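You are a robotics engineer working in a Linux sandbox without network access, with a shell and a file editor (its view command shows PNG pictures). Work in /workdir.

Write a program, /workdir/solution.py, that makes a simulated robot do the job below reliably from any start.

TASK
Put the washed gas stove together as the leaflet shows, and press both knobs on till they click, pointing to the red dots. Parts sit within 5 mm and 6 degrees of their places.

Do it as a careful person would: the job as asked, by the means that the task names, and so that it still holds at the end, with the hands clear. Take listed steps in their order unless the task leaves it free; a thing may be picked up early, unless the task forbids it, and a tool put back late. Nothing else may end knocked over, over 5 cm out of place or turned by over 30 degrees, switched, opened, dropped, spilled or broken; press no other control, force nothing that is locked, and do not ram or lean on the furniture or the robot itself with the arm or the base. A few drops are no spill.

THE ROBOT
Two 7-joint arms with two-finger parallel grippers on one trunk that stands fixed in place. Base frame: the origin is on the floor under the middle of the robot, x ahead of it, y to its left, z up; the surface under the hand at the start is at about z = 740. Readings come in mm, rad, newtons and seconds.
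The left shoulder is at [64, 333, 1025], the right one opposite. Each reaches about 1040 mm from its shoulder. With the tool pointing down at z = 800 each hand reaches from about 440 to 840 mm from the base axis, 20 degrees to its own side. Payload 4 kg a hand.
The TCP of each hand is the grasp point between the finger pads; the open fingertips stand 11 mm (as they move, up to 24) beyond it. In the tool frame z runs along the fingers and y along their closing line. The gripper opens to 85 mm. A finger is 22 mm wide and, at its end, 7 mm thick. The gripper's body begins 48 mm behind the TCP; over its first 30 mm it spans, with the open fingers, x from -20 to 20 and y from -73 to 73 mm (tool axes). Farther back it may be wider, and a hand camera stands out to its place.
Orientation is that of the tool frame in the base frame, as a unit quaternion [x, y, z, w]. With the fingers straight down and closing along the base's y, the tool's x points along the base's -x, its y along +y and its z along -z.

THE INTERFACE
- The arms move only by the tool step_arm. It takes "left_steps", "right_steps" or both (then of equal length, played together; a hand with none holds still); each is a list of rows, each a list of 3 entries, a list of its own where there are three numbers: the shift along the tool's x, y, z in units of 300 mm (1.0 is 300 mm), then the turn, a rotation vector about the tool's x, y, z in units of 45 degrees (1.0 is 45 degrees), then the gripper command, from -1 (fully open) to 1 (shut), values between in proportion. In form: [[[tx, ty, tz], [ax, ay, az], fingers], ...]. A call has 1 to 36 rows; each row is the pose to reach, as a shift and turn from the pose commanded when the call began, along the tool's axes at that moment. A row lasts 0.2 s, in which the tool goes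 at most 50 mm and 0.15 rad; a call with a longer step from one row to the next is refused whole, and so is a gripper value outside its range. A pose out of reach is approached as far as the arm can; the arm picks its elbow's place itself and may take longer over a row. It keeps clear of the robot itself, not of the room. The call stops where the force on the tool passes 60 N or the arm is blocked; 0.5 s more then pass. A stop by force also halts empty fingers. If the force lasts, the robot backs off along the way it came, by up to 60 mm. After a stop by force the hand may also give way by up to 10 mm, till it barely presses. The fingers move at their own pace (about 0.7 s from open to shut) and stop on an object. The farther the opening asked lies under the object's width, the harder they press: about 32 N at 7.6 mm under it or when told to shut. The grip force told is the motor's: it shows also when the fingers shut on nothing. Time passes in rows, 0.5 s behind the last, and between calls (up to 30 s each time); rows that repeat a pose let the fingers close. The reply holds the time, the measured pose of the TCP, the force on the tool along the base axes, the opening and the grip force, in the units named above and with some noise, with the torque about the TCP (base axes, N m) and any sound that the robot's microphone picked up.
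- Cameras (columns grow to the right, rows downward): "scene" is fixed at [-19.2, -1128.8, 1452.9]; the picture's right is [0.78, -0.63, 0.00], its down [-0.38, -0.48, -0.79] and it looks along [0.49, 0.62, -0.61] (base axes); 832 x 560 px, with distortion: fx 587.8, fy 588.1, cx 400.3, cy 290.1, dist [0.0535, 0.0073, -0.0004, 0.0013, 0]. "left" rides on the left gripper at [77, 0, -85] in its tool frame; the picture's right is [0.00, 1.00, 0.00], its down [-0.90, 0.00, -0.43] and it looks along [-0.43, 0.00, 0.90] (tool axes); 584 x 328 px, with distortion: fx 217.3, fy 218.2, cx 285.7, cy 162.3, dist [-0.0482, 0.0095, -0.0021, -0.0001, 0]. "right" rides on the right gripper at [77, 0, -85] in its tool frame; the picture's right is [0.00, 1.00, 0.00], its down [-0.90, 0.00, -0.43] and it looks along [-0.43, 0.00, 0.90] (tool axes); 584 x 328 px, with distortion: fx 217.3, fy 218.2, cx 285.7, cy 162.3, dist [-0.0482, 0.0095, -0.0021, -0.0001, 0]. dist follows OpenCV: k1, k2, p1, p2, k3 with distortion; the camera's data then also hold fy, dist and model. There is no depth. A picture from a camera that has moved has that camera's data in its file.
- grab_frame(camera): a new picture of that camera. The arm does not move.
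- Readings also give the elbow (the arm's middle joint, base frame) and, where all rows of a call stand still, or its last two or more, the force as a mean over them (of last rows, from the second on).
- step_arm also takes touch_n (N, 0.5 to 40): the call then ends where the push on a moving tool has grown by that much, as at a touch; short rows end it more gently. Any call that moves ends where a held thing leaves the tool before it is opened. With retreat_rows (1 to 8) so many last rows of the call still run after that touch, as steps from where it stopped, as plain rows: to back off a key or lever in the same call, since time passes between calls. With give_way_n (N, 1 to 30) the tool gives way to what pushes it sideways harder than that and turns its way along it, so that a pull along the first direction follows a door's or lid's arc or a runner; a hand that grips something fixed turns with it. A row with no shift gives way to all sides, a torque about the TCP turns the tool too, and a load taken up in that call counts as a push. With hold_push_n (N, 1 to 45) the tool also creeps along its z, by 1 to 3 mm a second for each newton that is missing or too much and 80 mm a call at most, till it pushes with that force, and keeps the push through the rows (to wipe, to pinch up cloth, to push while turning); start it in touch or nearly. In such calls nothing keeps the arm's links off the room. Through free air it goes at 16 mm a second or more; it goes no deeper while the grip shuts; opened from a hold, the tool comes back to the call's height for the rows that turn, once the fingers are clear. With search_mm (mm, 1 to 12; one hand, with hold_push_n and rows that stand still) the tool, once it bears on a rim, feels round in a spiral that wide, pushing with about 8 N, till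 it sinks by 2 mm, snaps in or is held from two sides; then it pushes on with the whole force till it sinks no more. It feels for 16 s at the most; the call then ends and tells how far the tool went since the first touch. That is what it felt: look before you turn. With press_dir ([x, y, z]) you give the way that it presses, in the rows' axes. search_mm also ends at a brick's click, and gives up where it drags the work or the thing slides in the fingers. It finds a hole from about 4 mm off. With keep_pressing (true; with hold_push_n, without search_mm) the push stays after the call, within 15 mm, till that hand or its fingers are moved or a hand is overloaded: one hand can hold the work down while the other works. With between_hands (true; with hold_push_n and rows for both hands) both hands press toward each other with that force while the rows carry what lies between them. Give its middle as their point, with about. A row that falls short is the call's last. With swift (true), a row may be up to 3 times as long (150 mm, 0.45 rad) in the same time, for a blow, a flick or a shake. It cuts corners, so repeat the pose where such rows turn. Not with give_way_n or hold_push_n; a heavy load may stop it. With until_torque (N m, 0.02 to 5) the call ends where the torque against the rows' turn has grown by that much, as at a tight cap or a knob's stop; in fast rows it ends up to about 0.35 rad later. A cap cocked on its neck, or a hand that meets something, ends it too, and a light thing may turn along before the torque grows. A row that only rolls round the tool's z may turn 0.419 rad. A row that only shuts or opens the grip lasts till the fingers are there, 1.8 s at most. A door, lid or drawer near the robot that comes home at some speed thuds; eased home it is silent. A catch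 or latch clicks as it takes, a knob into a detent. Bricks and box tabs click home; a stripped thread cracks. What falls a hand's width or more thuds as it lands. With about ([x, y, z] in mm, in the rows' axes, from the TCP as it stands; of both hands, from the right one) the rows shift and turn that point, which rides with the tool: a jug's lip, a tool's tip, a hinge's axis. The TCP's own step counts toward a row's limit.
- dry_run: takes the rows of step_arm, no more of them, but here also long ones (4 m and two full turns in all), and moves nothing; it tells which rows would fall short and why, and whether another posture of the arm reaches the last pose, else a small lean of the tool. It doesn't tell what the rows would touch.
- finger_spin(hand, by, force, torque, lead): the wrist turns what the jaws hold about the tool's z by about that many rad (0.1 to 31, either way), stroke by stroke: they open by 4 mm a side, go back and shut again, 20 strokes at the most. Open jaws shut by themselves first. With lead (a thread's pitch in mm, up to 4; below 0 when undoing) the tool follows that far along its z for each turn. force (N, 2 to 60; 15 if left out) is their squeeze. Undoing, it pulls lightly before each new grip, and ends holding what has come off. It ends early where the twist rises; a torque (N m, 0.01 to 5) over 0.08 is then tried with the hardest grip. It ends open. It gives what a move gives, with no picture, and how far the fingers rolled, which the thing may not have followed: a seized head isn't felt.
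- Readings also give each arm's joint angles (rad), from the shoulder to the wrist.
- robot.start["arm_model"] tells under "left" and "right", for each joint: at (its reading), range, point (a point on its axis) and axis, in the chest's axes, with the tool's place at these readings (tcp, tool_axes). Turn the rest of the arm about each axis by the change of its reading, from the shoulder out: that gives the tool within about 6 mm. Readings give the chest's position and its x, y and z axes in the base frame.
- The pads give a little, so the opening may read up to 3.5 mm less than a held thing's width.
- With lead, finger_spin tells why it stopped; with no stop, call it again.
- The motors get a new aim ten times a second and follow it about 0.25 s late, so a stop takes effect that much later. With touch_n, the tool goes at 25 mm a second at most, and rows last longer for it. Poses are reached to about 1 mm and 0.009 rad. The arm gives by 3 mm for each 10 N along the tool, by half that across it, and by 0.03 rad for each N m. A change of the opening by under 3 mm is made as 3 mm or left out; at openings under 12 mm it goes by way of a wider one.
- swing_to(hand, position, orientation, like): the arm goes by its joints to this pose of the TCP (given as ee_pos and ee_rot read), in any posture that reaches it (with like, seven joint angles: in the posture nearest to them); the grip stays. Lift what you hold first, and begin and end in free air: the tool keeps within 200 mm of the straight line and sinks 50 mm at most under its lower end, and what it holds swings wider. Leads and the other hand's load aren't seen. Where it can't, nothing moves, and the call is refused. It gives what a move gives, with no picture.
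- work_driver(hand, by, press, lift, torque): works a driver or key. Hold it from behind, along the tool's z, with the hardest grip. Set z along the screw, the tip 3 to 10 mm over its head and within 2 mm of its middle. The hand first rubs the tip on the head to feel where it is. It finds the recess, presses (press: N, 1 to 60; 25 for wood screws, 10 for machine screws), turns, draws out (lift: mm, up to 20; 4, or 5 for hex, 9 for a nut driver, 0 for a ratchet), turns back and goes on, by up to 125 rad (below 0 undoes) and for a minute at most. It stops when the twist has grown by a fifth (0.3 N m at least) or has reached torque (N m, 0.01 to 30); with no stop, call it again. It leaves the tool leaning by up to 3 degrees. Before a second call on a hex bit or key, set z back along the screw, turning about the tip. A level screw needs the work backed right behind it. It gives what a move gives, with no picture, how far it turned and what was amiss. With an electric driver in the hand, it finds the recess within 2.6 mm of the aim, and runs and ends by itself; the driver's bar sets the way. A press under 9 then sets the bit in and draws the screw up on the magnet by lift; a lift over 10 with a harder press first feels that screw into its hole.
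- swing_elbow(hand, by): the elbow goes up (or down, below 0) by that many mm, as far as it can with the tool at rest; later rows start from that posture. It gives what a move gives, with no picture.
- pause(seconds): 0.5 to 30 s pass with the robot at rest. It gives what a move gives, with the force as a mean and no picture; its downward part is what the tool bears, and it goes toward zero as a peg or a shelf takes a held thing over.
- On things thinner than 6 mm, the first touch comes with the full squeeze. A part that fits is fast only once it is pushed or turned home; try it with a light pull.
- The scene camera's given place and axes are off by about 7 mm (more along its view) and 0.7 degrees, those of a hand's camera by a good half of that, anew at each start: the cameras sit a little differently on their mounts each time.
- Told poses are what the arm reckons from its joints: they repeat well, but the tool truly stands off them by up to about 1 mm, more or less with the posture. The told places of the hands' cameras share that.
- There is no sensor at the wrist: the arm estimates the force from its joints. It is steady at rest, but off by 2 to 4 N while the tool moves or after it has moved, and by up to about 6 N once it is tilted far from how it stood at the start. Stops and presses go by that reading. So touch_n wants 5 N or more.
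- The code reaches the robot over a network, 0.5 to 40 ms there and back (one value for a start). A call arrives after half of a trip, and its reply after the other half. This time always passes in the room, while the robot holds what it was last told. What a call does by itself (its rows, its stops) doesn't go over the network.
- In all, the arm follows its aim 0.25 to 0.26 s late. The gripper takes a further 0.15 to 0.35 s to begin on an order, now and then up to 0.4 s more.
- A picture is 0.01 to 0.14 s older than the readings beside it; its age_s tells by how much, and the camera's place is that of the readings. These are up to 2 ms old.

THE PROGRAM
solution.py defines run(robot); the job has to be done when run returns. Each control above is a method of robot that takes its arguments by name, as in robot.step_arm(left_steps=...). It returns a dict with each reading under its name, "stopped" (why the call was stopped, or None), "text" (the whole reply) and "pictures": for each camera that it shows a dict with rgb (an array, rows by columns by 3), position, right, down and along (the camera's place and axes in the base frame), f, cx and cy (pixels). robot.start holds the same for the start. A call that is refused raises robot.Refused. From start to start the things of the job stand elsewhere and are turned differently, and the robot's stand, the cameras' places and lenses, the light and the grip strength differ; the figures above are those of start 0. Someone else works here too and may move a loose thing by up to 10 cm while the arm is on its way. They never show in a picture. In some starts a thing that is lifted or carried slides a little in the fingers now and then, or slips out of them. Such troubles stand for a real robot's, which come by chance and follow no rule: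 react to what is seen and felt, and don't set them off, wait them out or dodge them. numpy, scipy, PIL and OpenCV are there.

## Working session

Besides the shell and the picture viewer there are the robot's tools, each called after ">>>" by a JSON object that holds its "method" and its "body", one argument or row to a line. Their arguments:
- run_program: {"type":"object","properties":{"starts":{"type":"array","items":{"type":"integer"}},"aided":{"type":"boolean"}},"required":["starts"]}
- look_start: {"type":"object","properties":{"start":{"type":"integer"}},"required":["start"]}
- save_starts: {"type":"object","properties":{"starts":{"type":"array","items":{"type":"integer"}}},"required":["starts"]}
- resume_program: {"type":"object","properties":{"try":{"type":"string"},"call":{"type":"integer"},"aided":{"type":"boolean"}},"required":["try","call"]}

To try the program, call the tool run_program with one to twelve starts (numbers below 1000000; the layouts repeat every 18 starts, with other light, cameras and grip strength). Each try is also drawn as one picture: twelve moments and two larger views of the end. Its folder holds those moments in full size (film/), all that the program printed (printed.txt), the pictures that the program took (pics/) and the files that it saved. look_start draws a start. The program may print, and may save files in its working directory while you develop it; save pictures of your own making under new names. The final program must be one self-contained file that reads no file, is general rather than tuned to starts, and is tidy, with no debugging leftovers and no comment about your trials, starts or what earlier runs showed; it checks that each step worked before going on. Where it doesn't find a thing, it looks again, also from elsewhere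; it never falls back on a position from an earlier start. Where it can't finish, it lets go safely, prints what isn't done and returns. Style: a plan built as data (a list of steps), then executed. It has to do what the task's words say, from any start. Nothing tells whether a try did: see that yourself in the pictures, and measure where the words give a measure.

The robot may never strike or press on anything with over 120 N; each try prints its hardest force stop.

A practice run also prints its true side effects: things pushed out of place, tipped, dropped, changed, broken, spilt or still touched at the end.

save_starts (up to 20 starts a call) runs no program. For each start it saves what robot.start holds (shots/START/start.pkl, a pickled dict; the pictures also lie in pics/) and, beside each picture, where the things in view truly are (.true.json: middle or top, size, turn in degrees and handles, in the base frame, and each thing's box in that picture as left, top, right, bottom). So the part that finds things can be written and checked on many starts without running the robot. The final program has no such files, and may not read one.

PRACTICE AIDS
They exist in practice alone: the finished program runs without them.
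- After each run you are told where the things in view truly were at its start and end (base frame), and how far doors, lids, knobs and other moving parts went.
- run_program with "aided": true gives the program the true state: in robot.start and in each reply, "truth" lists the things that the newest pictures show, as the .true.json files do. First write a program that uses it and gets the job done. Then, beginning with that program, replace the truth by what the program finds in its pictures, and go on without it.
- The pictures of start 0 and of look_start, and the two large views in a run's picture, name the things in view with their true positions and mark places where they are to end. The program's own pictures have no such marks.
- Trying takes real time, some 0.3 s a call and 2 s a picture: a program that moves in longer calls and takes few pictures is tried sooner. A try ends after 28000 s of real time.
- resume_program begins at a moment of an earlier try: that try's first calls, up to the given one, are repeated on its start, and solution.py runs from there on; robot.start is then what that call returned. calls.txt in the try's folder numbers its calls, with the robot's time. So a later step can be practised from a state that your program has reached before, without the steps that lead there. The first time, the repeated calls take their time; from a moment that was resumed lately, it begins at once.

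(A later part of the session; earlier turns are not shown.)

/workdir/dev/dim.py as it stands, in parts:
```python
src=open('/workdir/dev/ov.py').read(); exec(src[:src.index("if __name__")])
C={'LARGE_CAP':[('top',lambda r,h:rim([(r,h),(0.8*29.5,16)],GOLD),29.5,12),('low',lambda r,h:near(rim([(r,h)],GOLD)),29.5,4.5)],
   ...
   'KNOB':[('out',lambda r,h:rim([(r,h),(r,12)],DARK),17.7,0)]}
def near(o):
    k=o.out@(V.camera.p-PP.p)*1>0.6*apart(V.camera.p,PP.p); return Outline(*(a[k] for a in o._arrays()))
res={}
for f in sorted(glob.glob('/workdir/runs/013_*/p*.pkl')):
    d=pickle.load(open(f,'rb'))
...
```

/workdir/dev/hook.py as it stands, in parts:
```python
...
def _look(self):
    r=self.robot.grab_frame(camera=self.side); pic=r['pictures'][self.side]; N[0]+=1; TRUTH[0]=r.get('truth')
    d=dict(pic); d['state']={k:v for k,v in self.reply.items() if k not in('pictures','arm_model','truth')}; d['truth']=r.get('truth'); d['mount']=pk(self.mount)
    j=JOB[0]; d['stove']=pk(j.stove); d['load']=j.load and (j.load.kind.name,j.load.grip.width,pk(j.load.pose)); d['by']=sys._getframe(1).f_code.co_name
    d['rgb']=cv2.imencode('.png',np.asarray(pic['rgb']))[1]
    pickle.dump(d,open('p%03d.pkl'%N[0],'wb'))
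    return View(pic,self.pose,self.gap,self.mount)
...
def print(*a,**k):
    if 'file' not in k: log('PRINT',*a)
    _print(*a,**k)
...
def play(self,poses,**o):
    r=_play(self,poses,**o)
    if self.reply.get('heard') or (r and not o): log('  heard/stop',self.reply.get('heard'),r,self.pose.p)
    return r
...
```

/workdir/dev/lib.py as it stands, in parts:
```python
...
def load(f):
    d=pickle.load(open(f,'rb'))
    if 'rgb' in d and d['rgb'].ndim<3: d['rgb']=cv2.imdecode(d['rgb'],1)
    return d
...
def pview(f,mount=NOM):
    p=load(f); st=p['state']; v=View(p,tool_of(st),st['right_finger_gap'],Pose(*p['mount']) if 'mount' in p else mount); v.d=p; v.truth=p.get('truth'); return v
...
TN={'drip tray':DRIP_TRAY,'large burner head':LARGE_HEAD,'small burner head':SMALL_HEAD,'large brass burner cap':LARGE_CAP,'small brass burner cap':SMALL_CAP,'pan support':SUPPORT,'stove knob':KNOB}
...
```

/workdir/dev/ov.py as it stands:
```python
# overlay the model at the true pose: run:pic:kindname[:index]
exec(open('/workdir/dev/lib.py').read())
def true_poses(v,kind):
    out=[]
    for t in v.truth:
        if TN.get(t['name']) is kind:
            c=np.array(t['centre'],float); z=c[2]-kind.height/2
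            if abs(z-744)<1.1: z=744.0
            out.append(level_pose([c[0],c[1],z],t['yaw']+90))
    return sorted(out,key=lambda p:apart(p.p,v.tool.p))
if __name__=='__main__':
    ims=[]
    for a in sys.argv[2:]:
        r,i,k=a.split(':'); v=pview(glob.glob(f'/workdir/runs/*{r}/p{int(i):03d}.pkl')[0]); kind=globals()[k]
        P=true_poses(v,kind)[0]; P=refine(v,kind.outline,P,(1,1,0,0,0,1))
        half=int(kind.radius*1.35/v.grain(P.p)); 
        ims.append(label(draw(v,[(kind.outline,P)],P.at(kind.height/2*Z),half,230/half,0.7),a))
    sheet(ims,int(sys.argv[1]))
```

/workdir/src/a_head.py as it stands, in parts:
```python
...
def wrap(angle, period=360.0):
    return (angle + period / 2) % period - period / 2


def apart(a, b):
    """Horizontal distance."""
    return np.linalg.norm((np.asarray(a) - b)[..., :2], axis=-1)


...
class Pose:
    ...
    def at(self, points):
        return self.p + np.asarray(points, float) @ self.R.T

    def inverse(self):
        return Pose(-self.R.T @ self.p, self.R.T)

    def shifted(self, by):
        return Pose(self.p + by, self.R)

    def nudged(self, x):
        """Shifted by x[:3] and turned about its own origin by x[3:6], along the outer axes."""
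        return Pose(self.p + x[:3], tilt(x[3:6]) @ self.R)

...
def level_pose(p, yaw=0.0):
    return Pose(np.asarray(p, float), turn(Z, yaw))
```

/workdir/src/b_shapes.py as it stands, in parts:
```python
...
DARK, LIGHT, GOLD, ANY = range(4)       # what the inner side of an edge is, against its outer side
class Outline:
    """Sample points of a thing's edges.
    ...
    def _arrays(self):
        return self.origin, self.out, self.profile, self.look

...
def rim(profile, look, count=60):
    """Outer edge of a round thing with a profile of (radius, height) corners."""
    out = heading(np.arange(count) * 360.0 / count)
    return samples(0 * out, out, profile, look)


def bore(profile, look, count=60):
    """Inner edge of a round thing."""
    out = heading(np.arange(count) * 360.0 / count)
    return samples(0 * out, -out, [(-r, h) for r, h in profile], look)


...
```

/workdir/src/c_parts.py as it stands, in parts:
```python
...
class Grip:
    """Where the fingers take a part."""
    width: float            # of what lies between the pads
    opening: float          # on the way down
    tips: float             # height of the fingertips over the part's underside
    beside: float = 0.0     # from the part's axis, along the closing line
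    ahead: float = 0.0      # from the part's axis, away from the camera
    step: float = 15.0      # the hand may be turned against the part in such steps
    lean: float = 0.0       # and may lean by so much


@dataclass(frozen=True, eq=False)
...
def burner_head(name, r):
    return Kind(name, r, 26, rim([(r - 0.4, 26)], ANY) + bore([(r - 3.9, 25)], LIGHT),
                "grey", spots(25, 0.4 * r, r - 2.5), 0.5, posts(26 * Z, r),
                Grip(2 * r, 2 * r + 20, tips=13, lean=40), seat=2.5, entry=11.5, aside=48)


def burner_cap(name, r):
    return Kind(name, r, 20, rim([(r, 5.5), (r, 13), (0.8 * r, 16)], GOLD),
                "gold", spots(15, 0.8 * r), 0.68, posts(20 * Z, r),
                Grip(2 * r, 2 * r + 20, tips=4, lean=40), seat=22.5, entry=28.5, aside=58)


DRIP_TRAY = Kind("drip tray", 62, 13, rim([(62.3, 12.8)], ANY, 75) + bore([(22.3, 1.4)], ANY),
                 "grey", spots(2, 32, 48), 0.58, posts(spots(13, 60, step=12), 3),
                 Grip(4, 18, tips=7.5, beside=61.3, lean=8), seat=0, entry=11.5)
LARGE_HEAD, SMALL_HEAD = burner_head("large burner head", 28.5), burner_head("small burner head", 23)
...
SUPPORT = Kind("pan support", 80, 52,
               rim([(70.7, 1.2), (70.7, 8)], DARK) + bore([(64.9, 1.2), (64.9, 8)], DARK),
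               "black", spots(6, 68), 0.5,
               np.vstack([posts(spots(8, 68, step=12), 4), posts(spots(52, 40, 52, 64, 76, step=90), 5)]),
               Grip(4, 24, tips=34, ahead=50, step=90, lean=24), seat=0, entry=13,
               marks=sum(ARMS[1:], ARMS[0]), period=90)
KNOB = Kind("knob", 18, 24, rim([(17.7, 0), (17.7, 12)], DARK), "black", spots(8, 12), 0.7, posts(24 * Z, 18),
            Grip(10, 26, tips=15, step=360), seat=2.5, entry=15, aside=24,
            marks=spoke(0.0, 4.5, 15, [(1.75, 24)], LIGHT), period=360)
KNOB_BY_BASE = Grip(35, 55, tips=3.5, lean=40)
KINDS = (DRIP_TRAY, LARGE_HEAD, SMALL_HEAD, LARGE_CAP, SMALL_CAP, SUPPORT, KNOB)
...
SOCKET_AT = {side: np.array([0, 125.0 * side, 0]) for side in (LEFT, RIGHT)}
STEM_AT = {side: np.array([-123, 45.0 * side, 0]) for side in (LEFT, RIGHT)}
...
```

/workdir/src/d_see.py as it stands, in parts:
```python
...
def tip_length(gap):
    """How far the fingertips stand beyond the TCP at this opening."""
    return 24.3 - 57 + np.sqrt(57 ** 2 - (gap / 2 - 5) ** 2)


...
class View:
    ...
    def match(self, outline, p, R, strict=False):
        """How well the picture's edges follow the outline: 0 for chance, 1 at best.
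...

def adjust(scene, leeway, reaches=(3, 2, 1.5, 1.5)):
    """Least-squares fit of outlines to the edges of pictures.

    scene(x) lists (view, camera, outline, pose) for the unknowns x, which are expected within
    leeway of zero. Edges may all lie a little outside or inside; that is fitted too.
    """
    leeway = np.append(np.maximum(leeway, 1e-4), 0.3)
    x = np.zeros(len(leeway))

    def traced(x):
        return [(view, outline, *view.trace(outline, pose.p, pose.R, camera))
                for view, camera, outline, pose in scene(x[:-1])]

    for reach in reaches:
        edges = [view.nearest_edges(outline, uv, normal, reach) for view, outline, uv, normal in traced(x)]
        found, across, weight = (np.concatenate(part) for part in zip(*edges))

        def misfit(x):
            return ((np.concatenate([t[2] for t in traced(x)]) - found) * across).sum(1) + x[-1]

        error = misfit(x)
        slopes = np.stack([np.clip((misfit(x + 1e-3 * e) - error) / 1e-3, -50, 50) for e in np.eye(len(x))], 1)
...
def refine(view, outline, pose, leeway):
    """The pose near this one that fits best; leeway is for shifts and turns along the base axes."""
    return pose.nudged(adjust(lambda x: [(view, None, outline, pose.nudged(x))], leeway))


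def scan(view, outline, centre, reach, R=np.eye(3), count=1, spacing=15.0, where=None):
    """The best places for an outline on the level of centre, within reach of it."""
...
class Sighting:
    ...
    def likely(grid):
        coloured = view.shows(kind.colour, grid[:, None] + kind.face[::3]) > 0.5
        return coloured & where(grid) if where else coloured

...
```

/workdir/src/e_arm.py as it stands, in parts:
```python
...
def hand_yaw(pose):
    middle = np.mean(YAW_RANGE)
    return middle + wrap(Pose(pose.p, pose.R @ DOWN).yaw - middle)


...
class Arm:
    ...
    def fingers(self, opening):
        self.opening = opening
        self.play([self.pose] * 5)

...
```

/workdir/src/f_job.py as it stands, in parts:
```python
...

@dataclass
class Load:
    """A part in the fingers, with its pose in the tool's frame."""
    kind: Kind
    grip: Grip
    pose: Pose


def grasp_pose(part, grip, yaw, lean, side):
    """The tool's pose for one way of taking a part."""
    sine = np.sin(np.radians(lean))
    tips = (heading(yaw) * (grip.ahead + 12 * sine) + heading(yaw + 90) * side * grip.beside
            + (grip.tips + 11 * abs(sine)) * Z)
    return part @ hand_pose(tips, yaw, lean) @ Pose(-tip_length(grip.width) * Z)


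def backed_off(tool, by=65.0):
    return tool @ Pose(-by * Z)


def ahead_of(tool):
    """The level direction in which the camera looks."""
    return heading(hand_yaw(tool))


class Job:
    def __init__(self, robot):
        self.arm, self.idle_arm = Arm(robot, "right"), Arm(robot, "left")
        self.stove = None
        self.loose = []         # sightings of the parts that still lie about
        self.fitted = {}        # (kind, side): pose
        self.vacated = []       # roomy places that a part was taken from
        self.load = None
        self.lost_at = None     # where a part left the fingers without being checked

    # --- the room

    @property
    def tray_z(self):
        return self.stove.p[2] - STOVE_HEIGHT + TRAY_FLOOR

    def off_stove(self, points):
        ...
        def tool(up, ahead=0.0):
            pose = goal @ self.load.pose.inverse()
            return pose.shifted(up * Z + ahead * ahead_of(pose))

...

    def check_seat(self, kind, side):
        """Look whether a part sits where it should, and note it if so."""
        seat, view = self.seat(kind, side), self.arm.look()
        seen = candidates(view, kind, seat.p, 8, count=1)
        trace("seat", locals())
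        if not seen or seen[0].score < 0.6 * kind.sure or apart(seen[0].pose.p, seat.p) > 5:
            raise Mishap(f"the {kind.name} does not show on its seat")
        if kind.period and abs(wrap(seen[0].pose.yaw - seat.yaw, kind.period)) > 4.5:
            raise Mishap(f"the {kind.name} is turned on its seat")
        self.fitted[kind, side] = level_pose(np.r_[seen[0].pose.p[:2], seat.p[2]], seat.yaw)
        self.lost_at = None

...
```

```bash
cd /workdir && python - <<'E'
s=open('src/c_parts.py').read()
s=s.replace('rim([(r - 0.4, 26)], ANY) + bore([(r - 3.9, 25)], LIGHT)','rim([(r - 0.1, 25.5)], ANY) + bore([(r - 4.2, 24.3)], LIGHT)')
s=s.replace('rim([(r, 5.5), (r, 13), (0.8 * r, 16)], GOLD)','rim([(r + 0.4, 13.2), (0.8 * r, 16)], GOLD)')
s=s.replace('rim([(62.3, 12.8)], ANY, 75) + bore([(22.3, 1.4)], ANY)','rim([(62.2, 12.7)], ANY, 75) + bore([(22.3, 1.4)], ANY)')
s=s.replace('Grip(4, 18, tips=7.5, beside=61.3, lean=8)','Grip(5, 20, tips=4.5, beside=59.4, lean=8, sag=(5, 2))')
s=s.replace('Grip(4, 24, tips=34, ahead=50, step=90, lean=24)','Grip(4, 24, tips=34, ahead=50, step=90, lean=24, sag=(1, 8))')
s=s.replace('''    lean: float = 0.0       # and may lean by so much
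''','''    lean: float = 0.0       # and may lean by so much
    sag: tuple = (0.3, 1)   # how readily the part tips in this grip, across and about the closing line
''')
open('src/c_parts.py','w').write(s)
s=open('src/d_see.py').read()
s=s.replace('def adjust(scene, leeway, reaches=(3, 2, 1.5, 1.5)):','def adjust(scene, leeway, start=0.0):')
s=s.replace('''    x = np.zeros(len(leeway))

    def traced''','''    x = np.zeros(len(leeway))
    x[:-1] = start

    def traced''')
s=s.replace('for reach in reaches:','for reach in (3, 2, 1.5, 1.5):')
open('src/d_see.py','w').write(s)
s=open('src/f_job.py').read()
a=s.index('@dataclass\nclass Load'); b=s.index('def grasp_pose')
s=s[:a]+'''class Load:
    """A part in the fingers. A slide is a shift (ahead, left, up) and a turn about the pads."""

    def __init__(self, kind, grip, pose, view):
        """The view shows the part in the shut fingers while it still stands at about this pose."""
        self.kind, self.grip = kind, grip
        pads = level_pose(view.tool.at((tip_length(grip.width) - 4) * Z), hand_yaw(view.tool))
        self.pads, self.held, self.slide = view.tool.inverse() @ pads, pads.inverse() @ pose, np.zeros(6)
        shift = self.measure(view, (6, 0.01, 0.01, 0.01, 0.01, 0.01))[0]
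        self.held = self.held.shifted((shift if abs(shift) > 2 else shift / 2) * X)
        self.play = (0.8, 0.4, 5, *grip.sag, 0.7)
        self.at_rest = self.measure(view, self.play)

    def after(self, slide):
        return self.pads @ Pose(np.zeros(3)).nudged(slide) @ self.held

    @property
    def pose(self):
        """In the tool's frame."""
        return self.after(self.slide)

    def measure(self, view, play):
        """The slide that fits the picture best, of those that the play makes likely."""
        def choices(k, step):
            return step * np.arange(-int(3 * play[k] / step), int(3 * play[k] / step) + 1)

        shifts = np.array([(x, 0, z) for x in choices(0, 0.8) for z in choices(2, 0.8)])
        guesses = []
        for swing in [(a, b, 0) for a in choices(3, 2.0) for b in choices(4, 2.0)]:
            pose = view.tool @ self.after(np.r_[0, 0, 0, swing])
            slides = np.column_stack([shifts, np.tile(swing, (len(shifts), 1))])
            scores = (view.match(self.kind.outline, pose.p + shifts @ (view.tool @ self.pads).R.T, pose.R)
                      - 0.05 * np.linalg.norm(slides / play, axis=1))
            guesses.append((scores.max(), slides[scores.argmax()]))
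        return adjust(lambda x: [(view, None, self.kind.outline, view.tool @ self.after(x))], play,
                      start=max(guesses, key=lambda guess: guess[0])[1])

    def follow(self, view):
        """Take note of how far the part has slid; returns whether it shows in the fingers."""
        slide = self.measure(view, self.play)
        seen = Sighting(self.kind, view.tool @ self.after(slide), view)
        slide -= self.at_rest
        self.slide = slide if np.abs(slide).max() > 1 else np.zeros(6)
        return seen.score > 0.6 * self.kind.sure


'''+s[b:]
open('src/f_job.py','w').write(s)
E
cat > dev/ev2.py <<'E'
exec(open('/workdir/dev/lib.py').read())
K={k.name:k for k in KINDS}; errs={}
for run in sys.argv[1:]:
  L=None
  for f in sorted(glob.glob(f'/workdir/runs/{run}/p*.pkl')):
    d=pickle.load(open(f,'rb'))
    if not d['load']: L=None; continue
    v=pview(f); kind=K[d['load'][0]]; grip=KNOB_BY_BASE if d['load'][1]==35 else kind.grip
    t0=time.time(); new=L is None
    if new:
        P=v.tool@Pose(*d['load'][2])
        if run.startswith('013'):
            if kind is DRIP_TRAY: P=P.shifted(-np.sign(d['load'][2][0][1])*1.9*v.tool.R[:,1])
            if P.p[2]<750: P=Pose(np.r_[P.p[:2],d['stove'][0][2]-70.5],P.R)
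        L=Load(kind,grip,P,v); ok=True
    else: ok=L.follow(v)
    P=v.tool@L.pose; m=P.at(kind.height/2*Z)
    t=min((t for t in v.truth if TN.get(t['name']) is kind),key=lambda t:apart(np.array(t['centre']),m)); e=(np.array(t['centre'])-m)@(v.tool@L.pads).R
    errs.setdefault((kind.name,grip.width),[]).append(np.r_[e,t['tilt']-P.slant])
    sc=Sighting(kind,P,v).score
    if np.abs(e).max()>1.8 or L.slide.any() or not ok or abs(t['tilt']-P.slant)>1.6: print(f[18:-4],kind.name[:14],'%.2f'%sc,'err',e.round(1),'tilt',t['tilt'],'%.1f'%P.slant,'slide',L.slide.round(1),'' if ok else 'NOT SEEN')
for k,a in errs.items(): a=np.array(a); print(k,len(a),a.mean(0),a.std(0))
E
time python dev/ev2.py 013_start{0,2,3,4,5,6} | cut -c1-140 > /tmp/o; wc -l /tmp/o; awk 'NR%3==0' /tmp/o | head -50; tail -8 /tmp/o
```

```text
99 /tmp/o
start0/p015 drip tray 0.72 err [-1.9  0.9  2.8] tilt 3 1.2 slide [ 0.7 -0.8 -3.8  0.8  0.1  0.6] 
start0/p024 drip tray 0.71 err [-0.9  1.3  1.2] tilt 1 1.4 slide [-0.  -0.7  0.2  1.3 -0.3 -0. ] 
start0/p087 knob 0.75 err [ 0.7  0.7 -1.5] tilt 0 0.4 slide [-0.5 -0.1  1.2  0.1  0.1 -0.3] 
start2/p016 drip tray 0.76 err [-0.5  0.8  2. ] tilt 1 0.5 slide [ 0.6 -0.7 -2.   0.4 -0.2  0.5] 
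start2/p050 large burner c 0.89 err [-1.4  0.3 -0.2] tilt 0 1.0 slide [ 0.7 -0.  -0.2  0.1  1.2 -0. ] 
start3/p024 drip tray 0.80 err [ 0.1 -0.1  1.4] tilt 1 1.5 slide [ 0.1 -0.5 -0.1  1.2 -0.5  0.1] 
start3/p084 knob 0.75 err [ 1.  -0.8 -1. ] tilt 1 0.2 slide [-0.4  0.   1.7  0.   0.1 -0.1] 
start4/p014 drip tray 0.61 err [-1.2  0.9  1.9] tilt 2 0.4 slide [ 0.9 -0.8 -2.5  0.5  0.   0.7] 
start4/p027 drip tray 0.69 err [-0.6  0.7  2.1] tilt 0 0.6 slide [ 0.9 -0.6 -2.6 -0.1 -0.3  0.7] 
start4/p066 pan support 0.78 err [ 0.1 -0.4 -0.2] tilt 2 2.4 slide [ 0.6  0.1 -0.1  0.1 -2.6 -0. ] 
start4/p069 pan support 0.77 err [-0.1  0.1 -0.1] tilt 2 2.7 slide [ 0.5  0.1 -0.1 -0.  -2.6 -0. ] 
start4/p076 pan support 0.26 err [ 1.6 -0.3 -1.2] tilt 0 2.6 slide [-1.1  0.9 -0.3  1.6  2.2  0.5] 
start4/p082 pan support 0.26 err [ 4.  -0.2  0.5] tilt 0 0.1 slide [0. 0. 0. 0. 0. 0.] 
start4/p085 pan support 0.11 err [ 4.6 -0.6 -0.5] tilt 0 2.8 slide [-1.1  0.6 -0.4  1.8  2.   0.4] 
start4/p140 knob 0.86 err [-0.3  0.1  0.8] tilt 0 0.2 slide [ 0.2  0.1 -5.  -0.1  0.1  0.2] 
start4/p143 knob 0.78 err [ 0.4  0.4 -0.1] tilt 1 0.5 slide [-0.   0.  -4.8 -0.  -0.1  0.2] 
start5/p024 drip tray 0.72 err [-0.8 -0.   1.2] tilt 1 1.2 slide [ 0.4 -0.2 -1.2  0.2  1.4  0.3] 
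start5/p058 small burner c 0.63 err [-0.9 -0.   1.3] tilt 0 1.4 slide [ 0.7  0.1 -1.2  0.   1.   0. ] 
start5/p080 pan support 0.02 err [  3.9   0.  -16.9] tilt 0 4.1 slide [ 0.   0.4 14.1 -1.3  3.8  0. ] 
start5/p083 pan support 0.01 err [  3.8  -0.2 -17.5] tilt 0 4.0 slide [ 0.1  0.3 14.1 -1.3  3.8  0.1] 
start5/p114 knob 0.64 err [ 3.6 -0.2 -6. ] tilt 1 0.1 slide [ 1.1  0.   5.9 -0.2 -0.1  0.4] 
start5/p134 knob 0.74 err [-1.1 -0.2  1.9] tilt 0 0.2 slide [0. 0. 0. 0. 0. 0.] 
start5/p137 knob 0.77 err [-0.4 -0.1  2.4] tilt 0 0.0 slide [0. 0. 0. 0. 0. 0.] 
start6/p015 drip tray 0.69 err [ 0.2 -0.7 -0.1] tilt 3 3.4 slide [ 0.4  0.1 -0.8  3.5  0.2  0.3] 
start6/p040 small burner h 0.50 err [ 1.1 -0.3 -0.7] tilt 0 1.1 slide [ 0.   0.1  0.8 -0.1  1.   0. ] 
start6/p074 pan support 0.00 err [ -5.6  -0.4 -11.7] tilt 0 1.9 slide [ 0.7  0.7 10.6 -1.4  1.4  0.5] 
start6/p080 pan support 0.25 err [ 3.3 -0.4 -0.2] tilt 0 0.1 slide [0. 0. 0. 0. 0. 0.] 
start6/p083 pan support -0.03 err [  3.6  -0.3 -19.7] tilt 0 3.2 slide [ 0.4  0.  15.5  0.7  3.4 -0.1] 
start6/p091 pan support 0.77 err [-0.2 -0.4 -0.1] tilt 4 3.8 slide [ 0.5  0.1 -0.6 -0.1 -3.9  0.3] 
start6/p104 knob 0.76 err [ 0.2  0.2 -0.9] tilt 0 0.1 slide [-0.3  0.1 -2.1  0.1 -0.  -0.2] 
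('large burner head', 57.0) 31 [ 0.14  0.03 -0.02 -0.12] [0.39 0.47 0.44 0.3 ]
('small burner cap', 48) 30 [-0.5  -0.02  0.06  0.03] [0.43 0.49 0.58 0.65]
('knob', 10) 144 [-0.11  0.12  0.13  0.01] [0.91 0.4  1.14 0.41]
('drip tray', 5) 62 [-0.23  0.29  0.38  0.03] [0.72 0.54 0.96 0.6 ]
('large burner head', 57.0) 31 [ 0.14  0.03 -0.02 -0.12] [0.39 0.47 0.44 0.3 ]
('small burner head', 46) 31 [ 0.43  0.01  0.11 -0.12] [0.39 0.43 0.44 0.32]
('large burner cap', 59.0) 30 [-0.21 -0.08 -0.19 -0.13] [0.48 0.36 0.39 0.42]
('small burner cap', 48) 30 [-0.5  -0.02  0.06  0.03] [0.43 0.49 0.58 0.65]
('pan support', 4) 85 [ 0.63 -0.16 -2.52 -0.91] [2.25 0.43 5.94 1.26]
('knob', 35) 24 [-0.2  -0.01  0.13 -0.07] [0.37 0.38 0.43 0.37]
('knob', 10) 144 [-0.11  0.12  0.13  0.01] [0.91 0.4  1.14 0.41]
real	3m13.223s
user	3m14.003s
sys	0m1.398s
```

```bash
cd /workdir && python - <<'E'
s=open('dev/dim.py').read()
a=s.index('C={'); b=s.index('def near')
s=s[:a]+"C={'DRIP_TRAY':[('floor',lambda r,h:far(bore([(r,h)],DARK)),59,1.4),('top',lambda r,h:near(bore([(r,h)],ANY),-1),59,12.7)]}\n"+'''def far(o): return near(o,1)
def near(o,s=1):
    k=s*o.out@(V.camera.p-PP.p)>0.3*apart(V.camera.p,PP.p); return Outline(*(a[k] for a in o._arrays()))
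'''+s[s.index('res={}'):]
open('dev/dim2.py','w').write(s)
E
python dev/dim2.py; python dev/ov.py 4 13_start0:12:DRIP_TRAY 13_start0:15:DRIP_TRAY 13_start4:12:DRIP_TRAY 13_start4:14:DRIP_TRAY 13_start2:17:DRIP_TRAY 13_start6:17:DRIP_TRAY 13_start5:18:DRIP_TRAY 13_start3:10:DRIP_TRAY
```

```text
('DRIP_TRAY', 'floor', 'check_load') 13 [58.63  1.4 ] [0.41 0.97]
('DRIP_TRAY', 'floor', 'look_over') 19 [59.68  2.74] [0.35 1.17]
('DRIP_TRAY', 'floor', 'pick') 15 [59.66  4.4 ] [0.44 0.9 ]
('DRIP_TRAY', 'top', 'check_load') 13 [60.27 12.75] [0.64 0.99]
('DRIP_TRAY', 'top', 'look_over') 19 [60.49 12.7 ] [1.16 2.19]
('DRIP_TRAY', 'top', 'pick') 15 [60.75 12.56] [0.86 1.74]
```

View /workdir/pics/a.png

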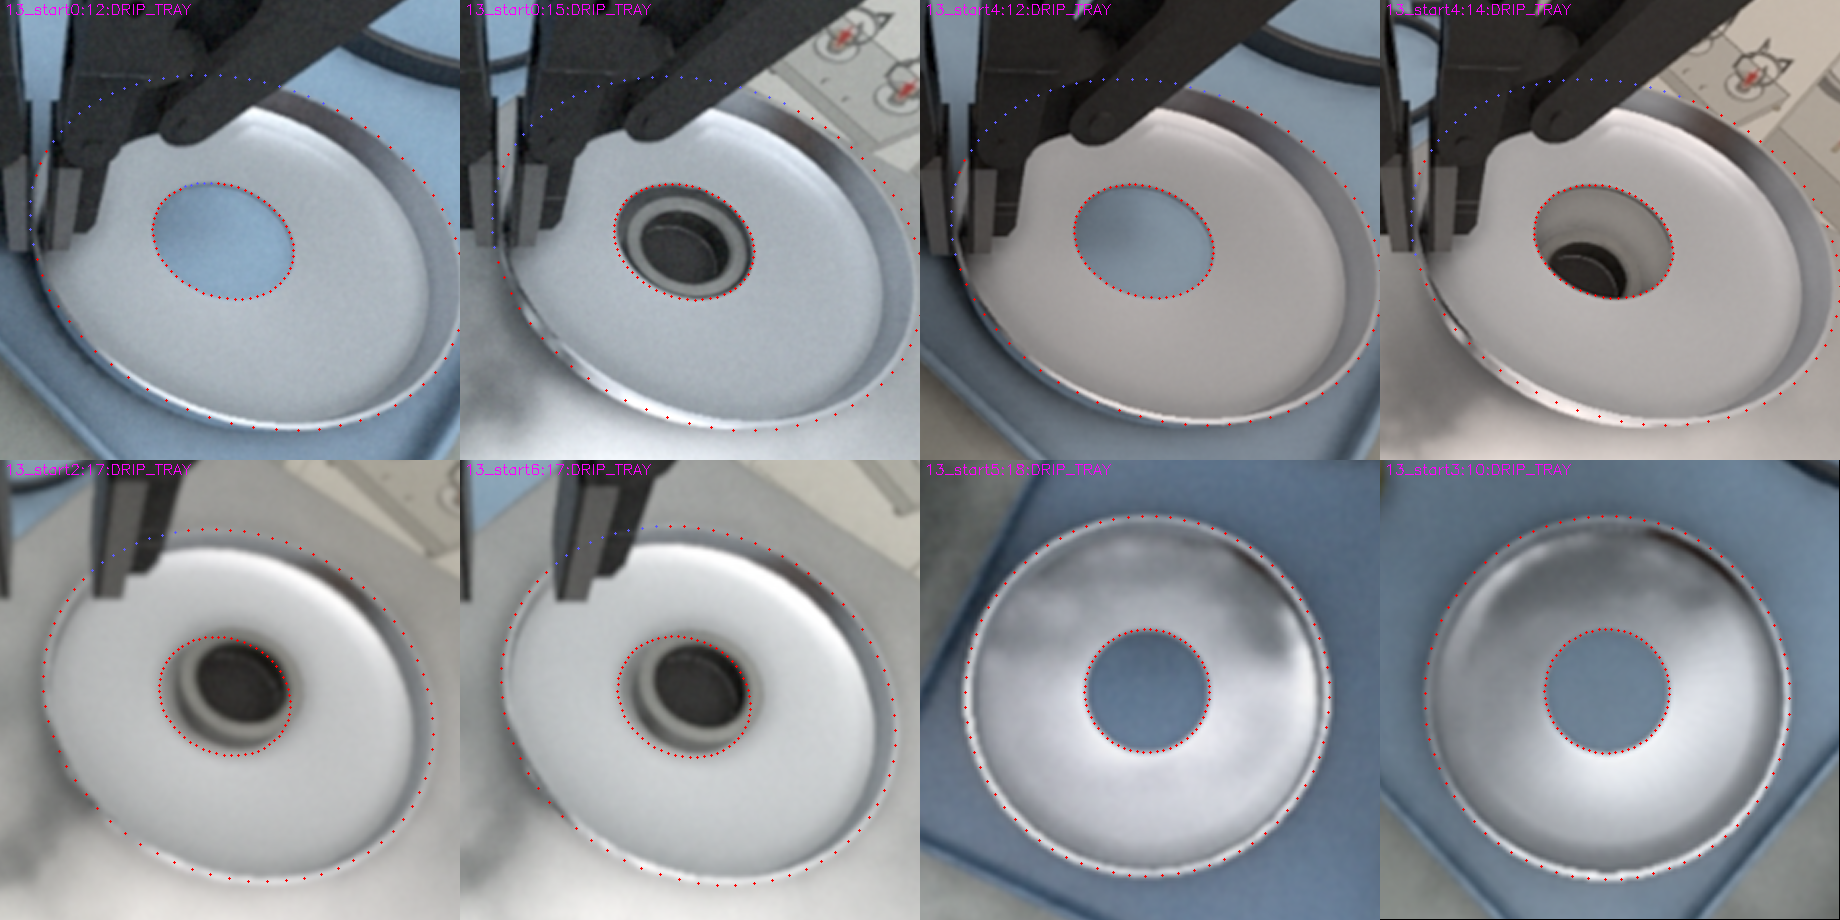

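```bash
cd /workdir && cat > dev/ev3.py <<'E'
src=open('/workdir/dev/ov.py').read(); exec(src[:src.index("if __name__")])
OUT=rim([(62.2,12.7)],ANY,75); HOLE=bore([(22.3,1.4)],ANY)
V={DRIP_TRAY:{'old':OUT+HOLE,'floor':OUT+bore([(59.2,2.2),(59.8,12.7)],ANY,75),'all':OUT+HOLE+bore([(59.2,2.2),(59.8,12.7)],ANY,75),'dark':OUT+bore([(59.2,2.2)],DARK,75)},
   SUPPORT:{'old':SUPPORT.outline,'outer':rim([(70.7,1.2),(70.7,8)],DARK)+SUPPORT.marks}}
res={}
for f in sorted(glob.glob('/workdir/runs/01[23]_*/p*.pkl')):
    d=pickle.load(open(f,'rb'))
    if d['by']!='check_seat': continue
    prev=pickle.load(open(f[:-7]+'%03d.pkl'%(int(f[-7:-4])-1),'rb')); kind={k.name:k for k in KINDS}[prev['load'][0]]
    v=pview(f); st=Pose(*d['stove']); T=true_poses(v,kind)[0]
    seat=min((st@level_pose((STEM_AT if kind is KNOB else SOCKET_AT)[s]+kind.seat*Z,45 if kind is SUPPORT else 0) for s in(1,-1)),key=lambda p:apart(p.p,T.p))
    for nm,o in V.get(kind,{'':kind.outline}).items():
        ps=scan(v,o,seat.p,6,R=seat.R)
        P=refine(v,o,Pose(ps[0],seat.R),(2,2,0,0,0,2)) if ps else seat
        res.setdefault((kind.name,nm),[]).append((v.match(o,P.p,P.R,strict=True),apart(P.p,T.p),abs(wrap(P.yaw-T.yaw,kind.period)) if kind.period else 0))
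for k in sorted(res): a=np.array(res[k]); print(k,len(a),'score',np.percentile(a[:,0],[0,20,50,100]),'err',np.percentile(a[:,1],[50,80,100]),a[:,2].max().round(1))
E
python dev/ev3.py
```

```text
('drip tray', 'all') 14 score [0.33 0.43 0.47 0.54] err [1.24 1.79 2.3 ] 0.0
('drip tray', 'dark') 14 score [0.27 0.37 0.44 0.51] err [1.7  2.03 2.29] 0.0
('drip tray', 'floor') 14 score [0.24 0.26 0.37 0.47] err [1.21 1.78 2.47] 0.0
('drip tray', 'old') 14 score [0.36 0.51 0.62 0.66] err [1.47 1.92 2.26] 0.0
('knob', '') 7 score [0.92 0.92 0.93 0.94] err [0.5  0.63 0.8 ] 1.2
('large burner cap', '') 7 score [0.94 0.96 0.98 0.99] err [0.94 1.12 1.43] 0.0
('large burner head', '') 7 score [0.85 0.88 0.89 0.9 ] err [0.58 0.75 0.88] 0.0
('pan support', 'old') 18 score [0.27 0.57 0.6  0.65] err [0.63 1.09 2.88] 0.7
('pan support', 'outer') 18 score [0.74 0.76 0.78 0.81] err [0.63 0.85 1.11] 0.6
('small burner cap', '') 7 score [0.86 0.95 0.96 0.98] err [0.63 1.13 1.34] 0.0
('small burner head', '') 7 score [0.84 0.85 0.86 0.9 ] err [0.58 0.64 0.67] 0.0
```

```bash
cd /workdir && cat > dev/ev4.py <<'E'
src=open('/workdir/dev/ov.py').read(); exec(src[:src.index("if __name__")])
from dataclasses import replace
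OUT=rim([(62.2,12.7)],ANY,75); HOLE=bore([(22.3,1.4)],ANY)
V={'old':OUT+HOLE,'all':OUT+HOLE+bore([(59.2,2.2),(59.8,12.7)],ANY,75),'fh':HOLE+bore([(59.2,2.2),(59.8,12.7)],ANY,75),'fhd':HOLE+bore([(59.2,2.2)],DARK,75)}
res={}
for run in glob.glob('/workdir/runs/013_*'):
  L=None
  for f in sorted(glob.glob(run+'/p0[012]*.pkl')):
    d=pickle.load(open(f,'rb'))
    if not d['load'] or d['load'][0]!='drip tray': L=None; continue
    v=pview(f); new=L is None
    if new: L={}
    for nm,o in V.items():
        if new:
            P=v.tool@Pose(*d['load'][2]); P=P.shifted(-np.sign(d['load'][2][0][1])*1.9*v.tool.R[:,1]); P=Pose(np.r_[P.p[:2],d['stove'][0][2]-70.5],P.R)
            L[nm]=Load(replace(DRIP_TRAY,body=o),DRIP_TRAY.grip,P,v); L[nm].play=PLAY=(0.6,0.2,2,4,1,0.2); L[nm].at_rest=L[nm].measure(v,PLAY)
        else: L[nm].follow(v)
        P=v.tool@L[nm].pose; m=P.at(6.5*Z)
        t=min((t for t in v.truth if t['name']=='drip tray'),key=lambda t:apart(np.array(t['centre']),m)); e=(np.array(t['centre'])-m)@(v.tool@L[nm].pads).R
        res.setdefault(nm,[]).append(np.r_[e,t['tilt']-P.slant,Sighting(L[nm].kind,P,v).score])
for k,a in res.items(): a=np.array(a); print(k,len(a),a.mean(0),a.std(0),np.abs(a).max(0),a[:,4].min())
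E
time python dev/ev4.py; cat dev/ev1.py
```

```text
old 62 [-0.04  0.17  0.12 -0.12  0.72] [0.6  0.44 0.69 0.51 0.11] [1.47 1.04 1.68 1.45 0.92] 0.413728434487152
all 62 [ 0.09  0.13 -0.05 -0.11  0.56] [0.54 0.43 0.59 0.64 0.07] [1.29 1.04 1.11 2.03 0.71] 0.39862594414334557
fh 62 [ 0.21  0.13 -0.29  0.26  0.59] [0.51 0.41 0.51 0.56 0.05] [1.18 0.93 1.11 1.67 0.71] 0.45547284162458984
fhd 62 [ 0.18  0.12 -0.28  0.09  0.53] [0.59 0.42 0.5  0.54 0.05] [1.55 0.9  1.36 1.39 0.69] 0.42067713811395063
exec(open('/workdir/dev/lib.py').read())
import collections
from multiprocessing import Pool
KS=[k for k in KINDS if any(a in k.name for a in sys.argv[1:])] or KINDS
def one(a):
    i,f=a; d=f'runs/011_start{i}/'; S,m=calof(d); out=[]
    v=pview(f,m); c=np.array([*v.tool.p[:2],744.]); c=c+ (v.camera.p-v.tool.p)*[.5,.5,0]
    allp=[np.array([*t['centre'][:2],744.]) for t in v.truth if t['name'] in TN]
    for k in KS:
        tr=[np.array([*t['centre'][:2],744.]) for t in v.truth if TN.get(t['name']) is k]
        C=candidates(v,k,c,250)
        for t in tr:
            g=[s for s in C if apart(s.pose.p,t)<6]
            vis=v.cells(v.trace(k.outline,t,np.eye(3))[0])[2].mean()
            ang=np.degrees(np.arctan2(apart(t,v.camera.p),v.camera.p[2]-744))
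            if vis>0.9 and apart(t,c)<240 and ang<45:
                sc=max([s.score for s in g]+[0])
                out.append(('G',k.name,sc,max(g,key=lambda s:s.score).pose.p-t if g else None,label(draw(v,[(k.outline,s.pose) for s in g],t+10*Z,k.radius*1.6/v.grain(t),220/3.2/k.radius*v.grain(t)),'%d miss %.2f %.2f'%(i,sc,v.shows(k.colour,t+k.face)))))
        for s in C:
            t=s.pose.p
            if all(apart(t,q)>18 for q in allp):
                out.append(('B',k.name,s.score,None,label(draw(v,[(k.outline,s.pose)],t+10*Z,k.radius*1.6/v.grain(t),220/3.2/k.radius*v.grain(t)),'%d FP %s %.2f'%(i,k.name[:7],s.score))))
    return out
cv2.setNumThreads(1)
J=[(i,f) for i in (1,2,4,7,9,14) for f in sorted(glob.glob(f'runs/011_start{i}/*[AB].pkl')+glob.glob(f'runs/011_start{i}/survey*.pkl'))]
with Pool(2) as P: O=sum(P.map(one,J),[])
ims=[]
for k in KS:
    G=sorted([o for o in O if o[:2]==('G',k.name)],key=lambda o:o[2]); B=sorted([o for o in O if o[:2]==('B',k.name)],key=lambda o:-o[2])
    E=np.array([o[3] for o in G if o[3] is not None])
    print(k.name,len(G),'good',np.array([o[2] for o in G[:5]]),np.median([o[2] for o in G]).round(2),'bad',np.array([o[2] for o in B[:4]]),'err',E.mean(0),E.std(0))
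    ims+=([o[4] for o in G[:4]+B[:4]]+[np.zeros((9,9,3),np.uint8)]*8)[:8]
sheet(ims,8)
real	2m13.822s
user	2m13.340s
sys	0m0.841s
```

```bash
cd /workdir && python - <<'E'
s=open('src/c_parts.py').read()
s=s.replace("    sag: tuple = (0.3, 1)   # how readily the part tips in this grip, across and about the closing line\n","    play: tuple = (0.6, 0.3, 5, 0.2, 1, 0.3)        # how far the part is apt to slide in this grip\n")
s=s.replace("lean=8, sag=(5, 2))","lean=8, play=(0.6, 0.2, 2, 4, 1, 0.2))").replace("lean=24, sag=(1, 8))","lean=24, play=(0.8, 0.3, 4, 1, 8, 0.4))")
open('src/c_parts.py','w').write(s)
s=open('src/f_job.py').read()
s=s.replace("        self.play = (0.8, 0.4, 5, *grip.sag, 0.7)\n","").replace("self.measure(view, self.play)\n\n    def after","self.measure(view, grip.play)\n\n    def after").replace("self.measure(view, self.play)","self.measure(view, self.grip.play)")
open('src/f_job.py','w').write(s)
E
python dev/ev1.py cap head support; cp src/c_parts.py /tmp/c.py; sed -i 's/ + bore(\[(64.9, 1.2), (64.9, 8)\], DARK),/,/' src/c_parts.py; python dev/ev1.py support; cp /tmp/c.py src/c_parts.py
```

```text
large burner head 36 good [0.61 0.65 0.75 0.78 0.79] 0.92 bad [0.41 0.4  0.39 0.38] err [-0.    0.05  0.64] [0.46 0.5  0.58]
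small burner head 29 good [0.61 0.64 0.64 0.64 0.64] 0.8 bad [0.37 0.37 0.35 0.35] err [0.23 0.08 0.15] [0.46 0.75 0.52]
large burner cap 14 good [0.85 0.89 0.89 0.89 0.9 ] 0.94 bad [0.26 0.21 0.2  0.2 ] err [ 0.08  0.09 -0.13] [0.93 0.83 0.31]
small burner cap 6 good [0.93 0.93 0.97 0.97 0.97] 0.97 bad [0.23 0.23 0.2  0.19] err [ 1.71 -0.6   0.1 ] [0.57 0.5  0.06]
pan support 42 good [0.68 0.72 0.72 0.75 0.75] 0.81 bad [0.23 0.21 0.18 0.18] err [ 0.26 -0.05 -0.24] [0.44 0.61 0.34]
pan support 37 good [0.36 0.41 0.43 0.53 0.61] 0.74 bad [0.22 0.22 0.21 0.21] err [ 0.09 -0.18  0.26] [1.01 1.35 0.4 ]
```

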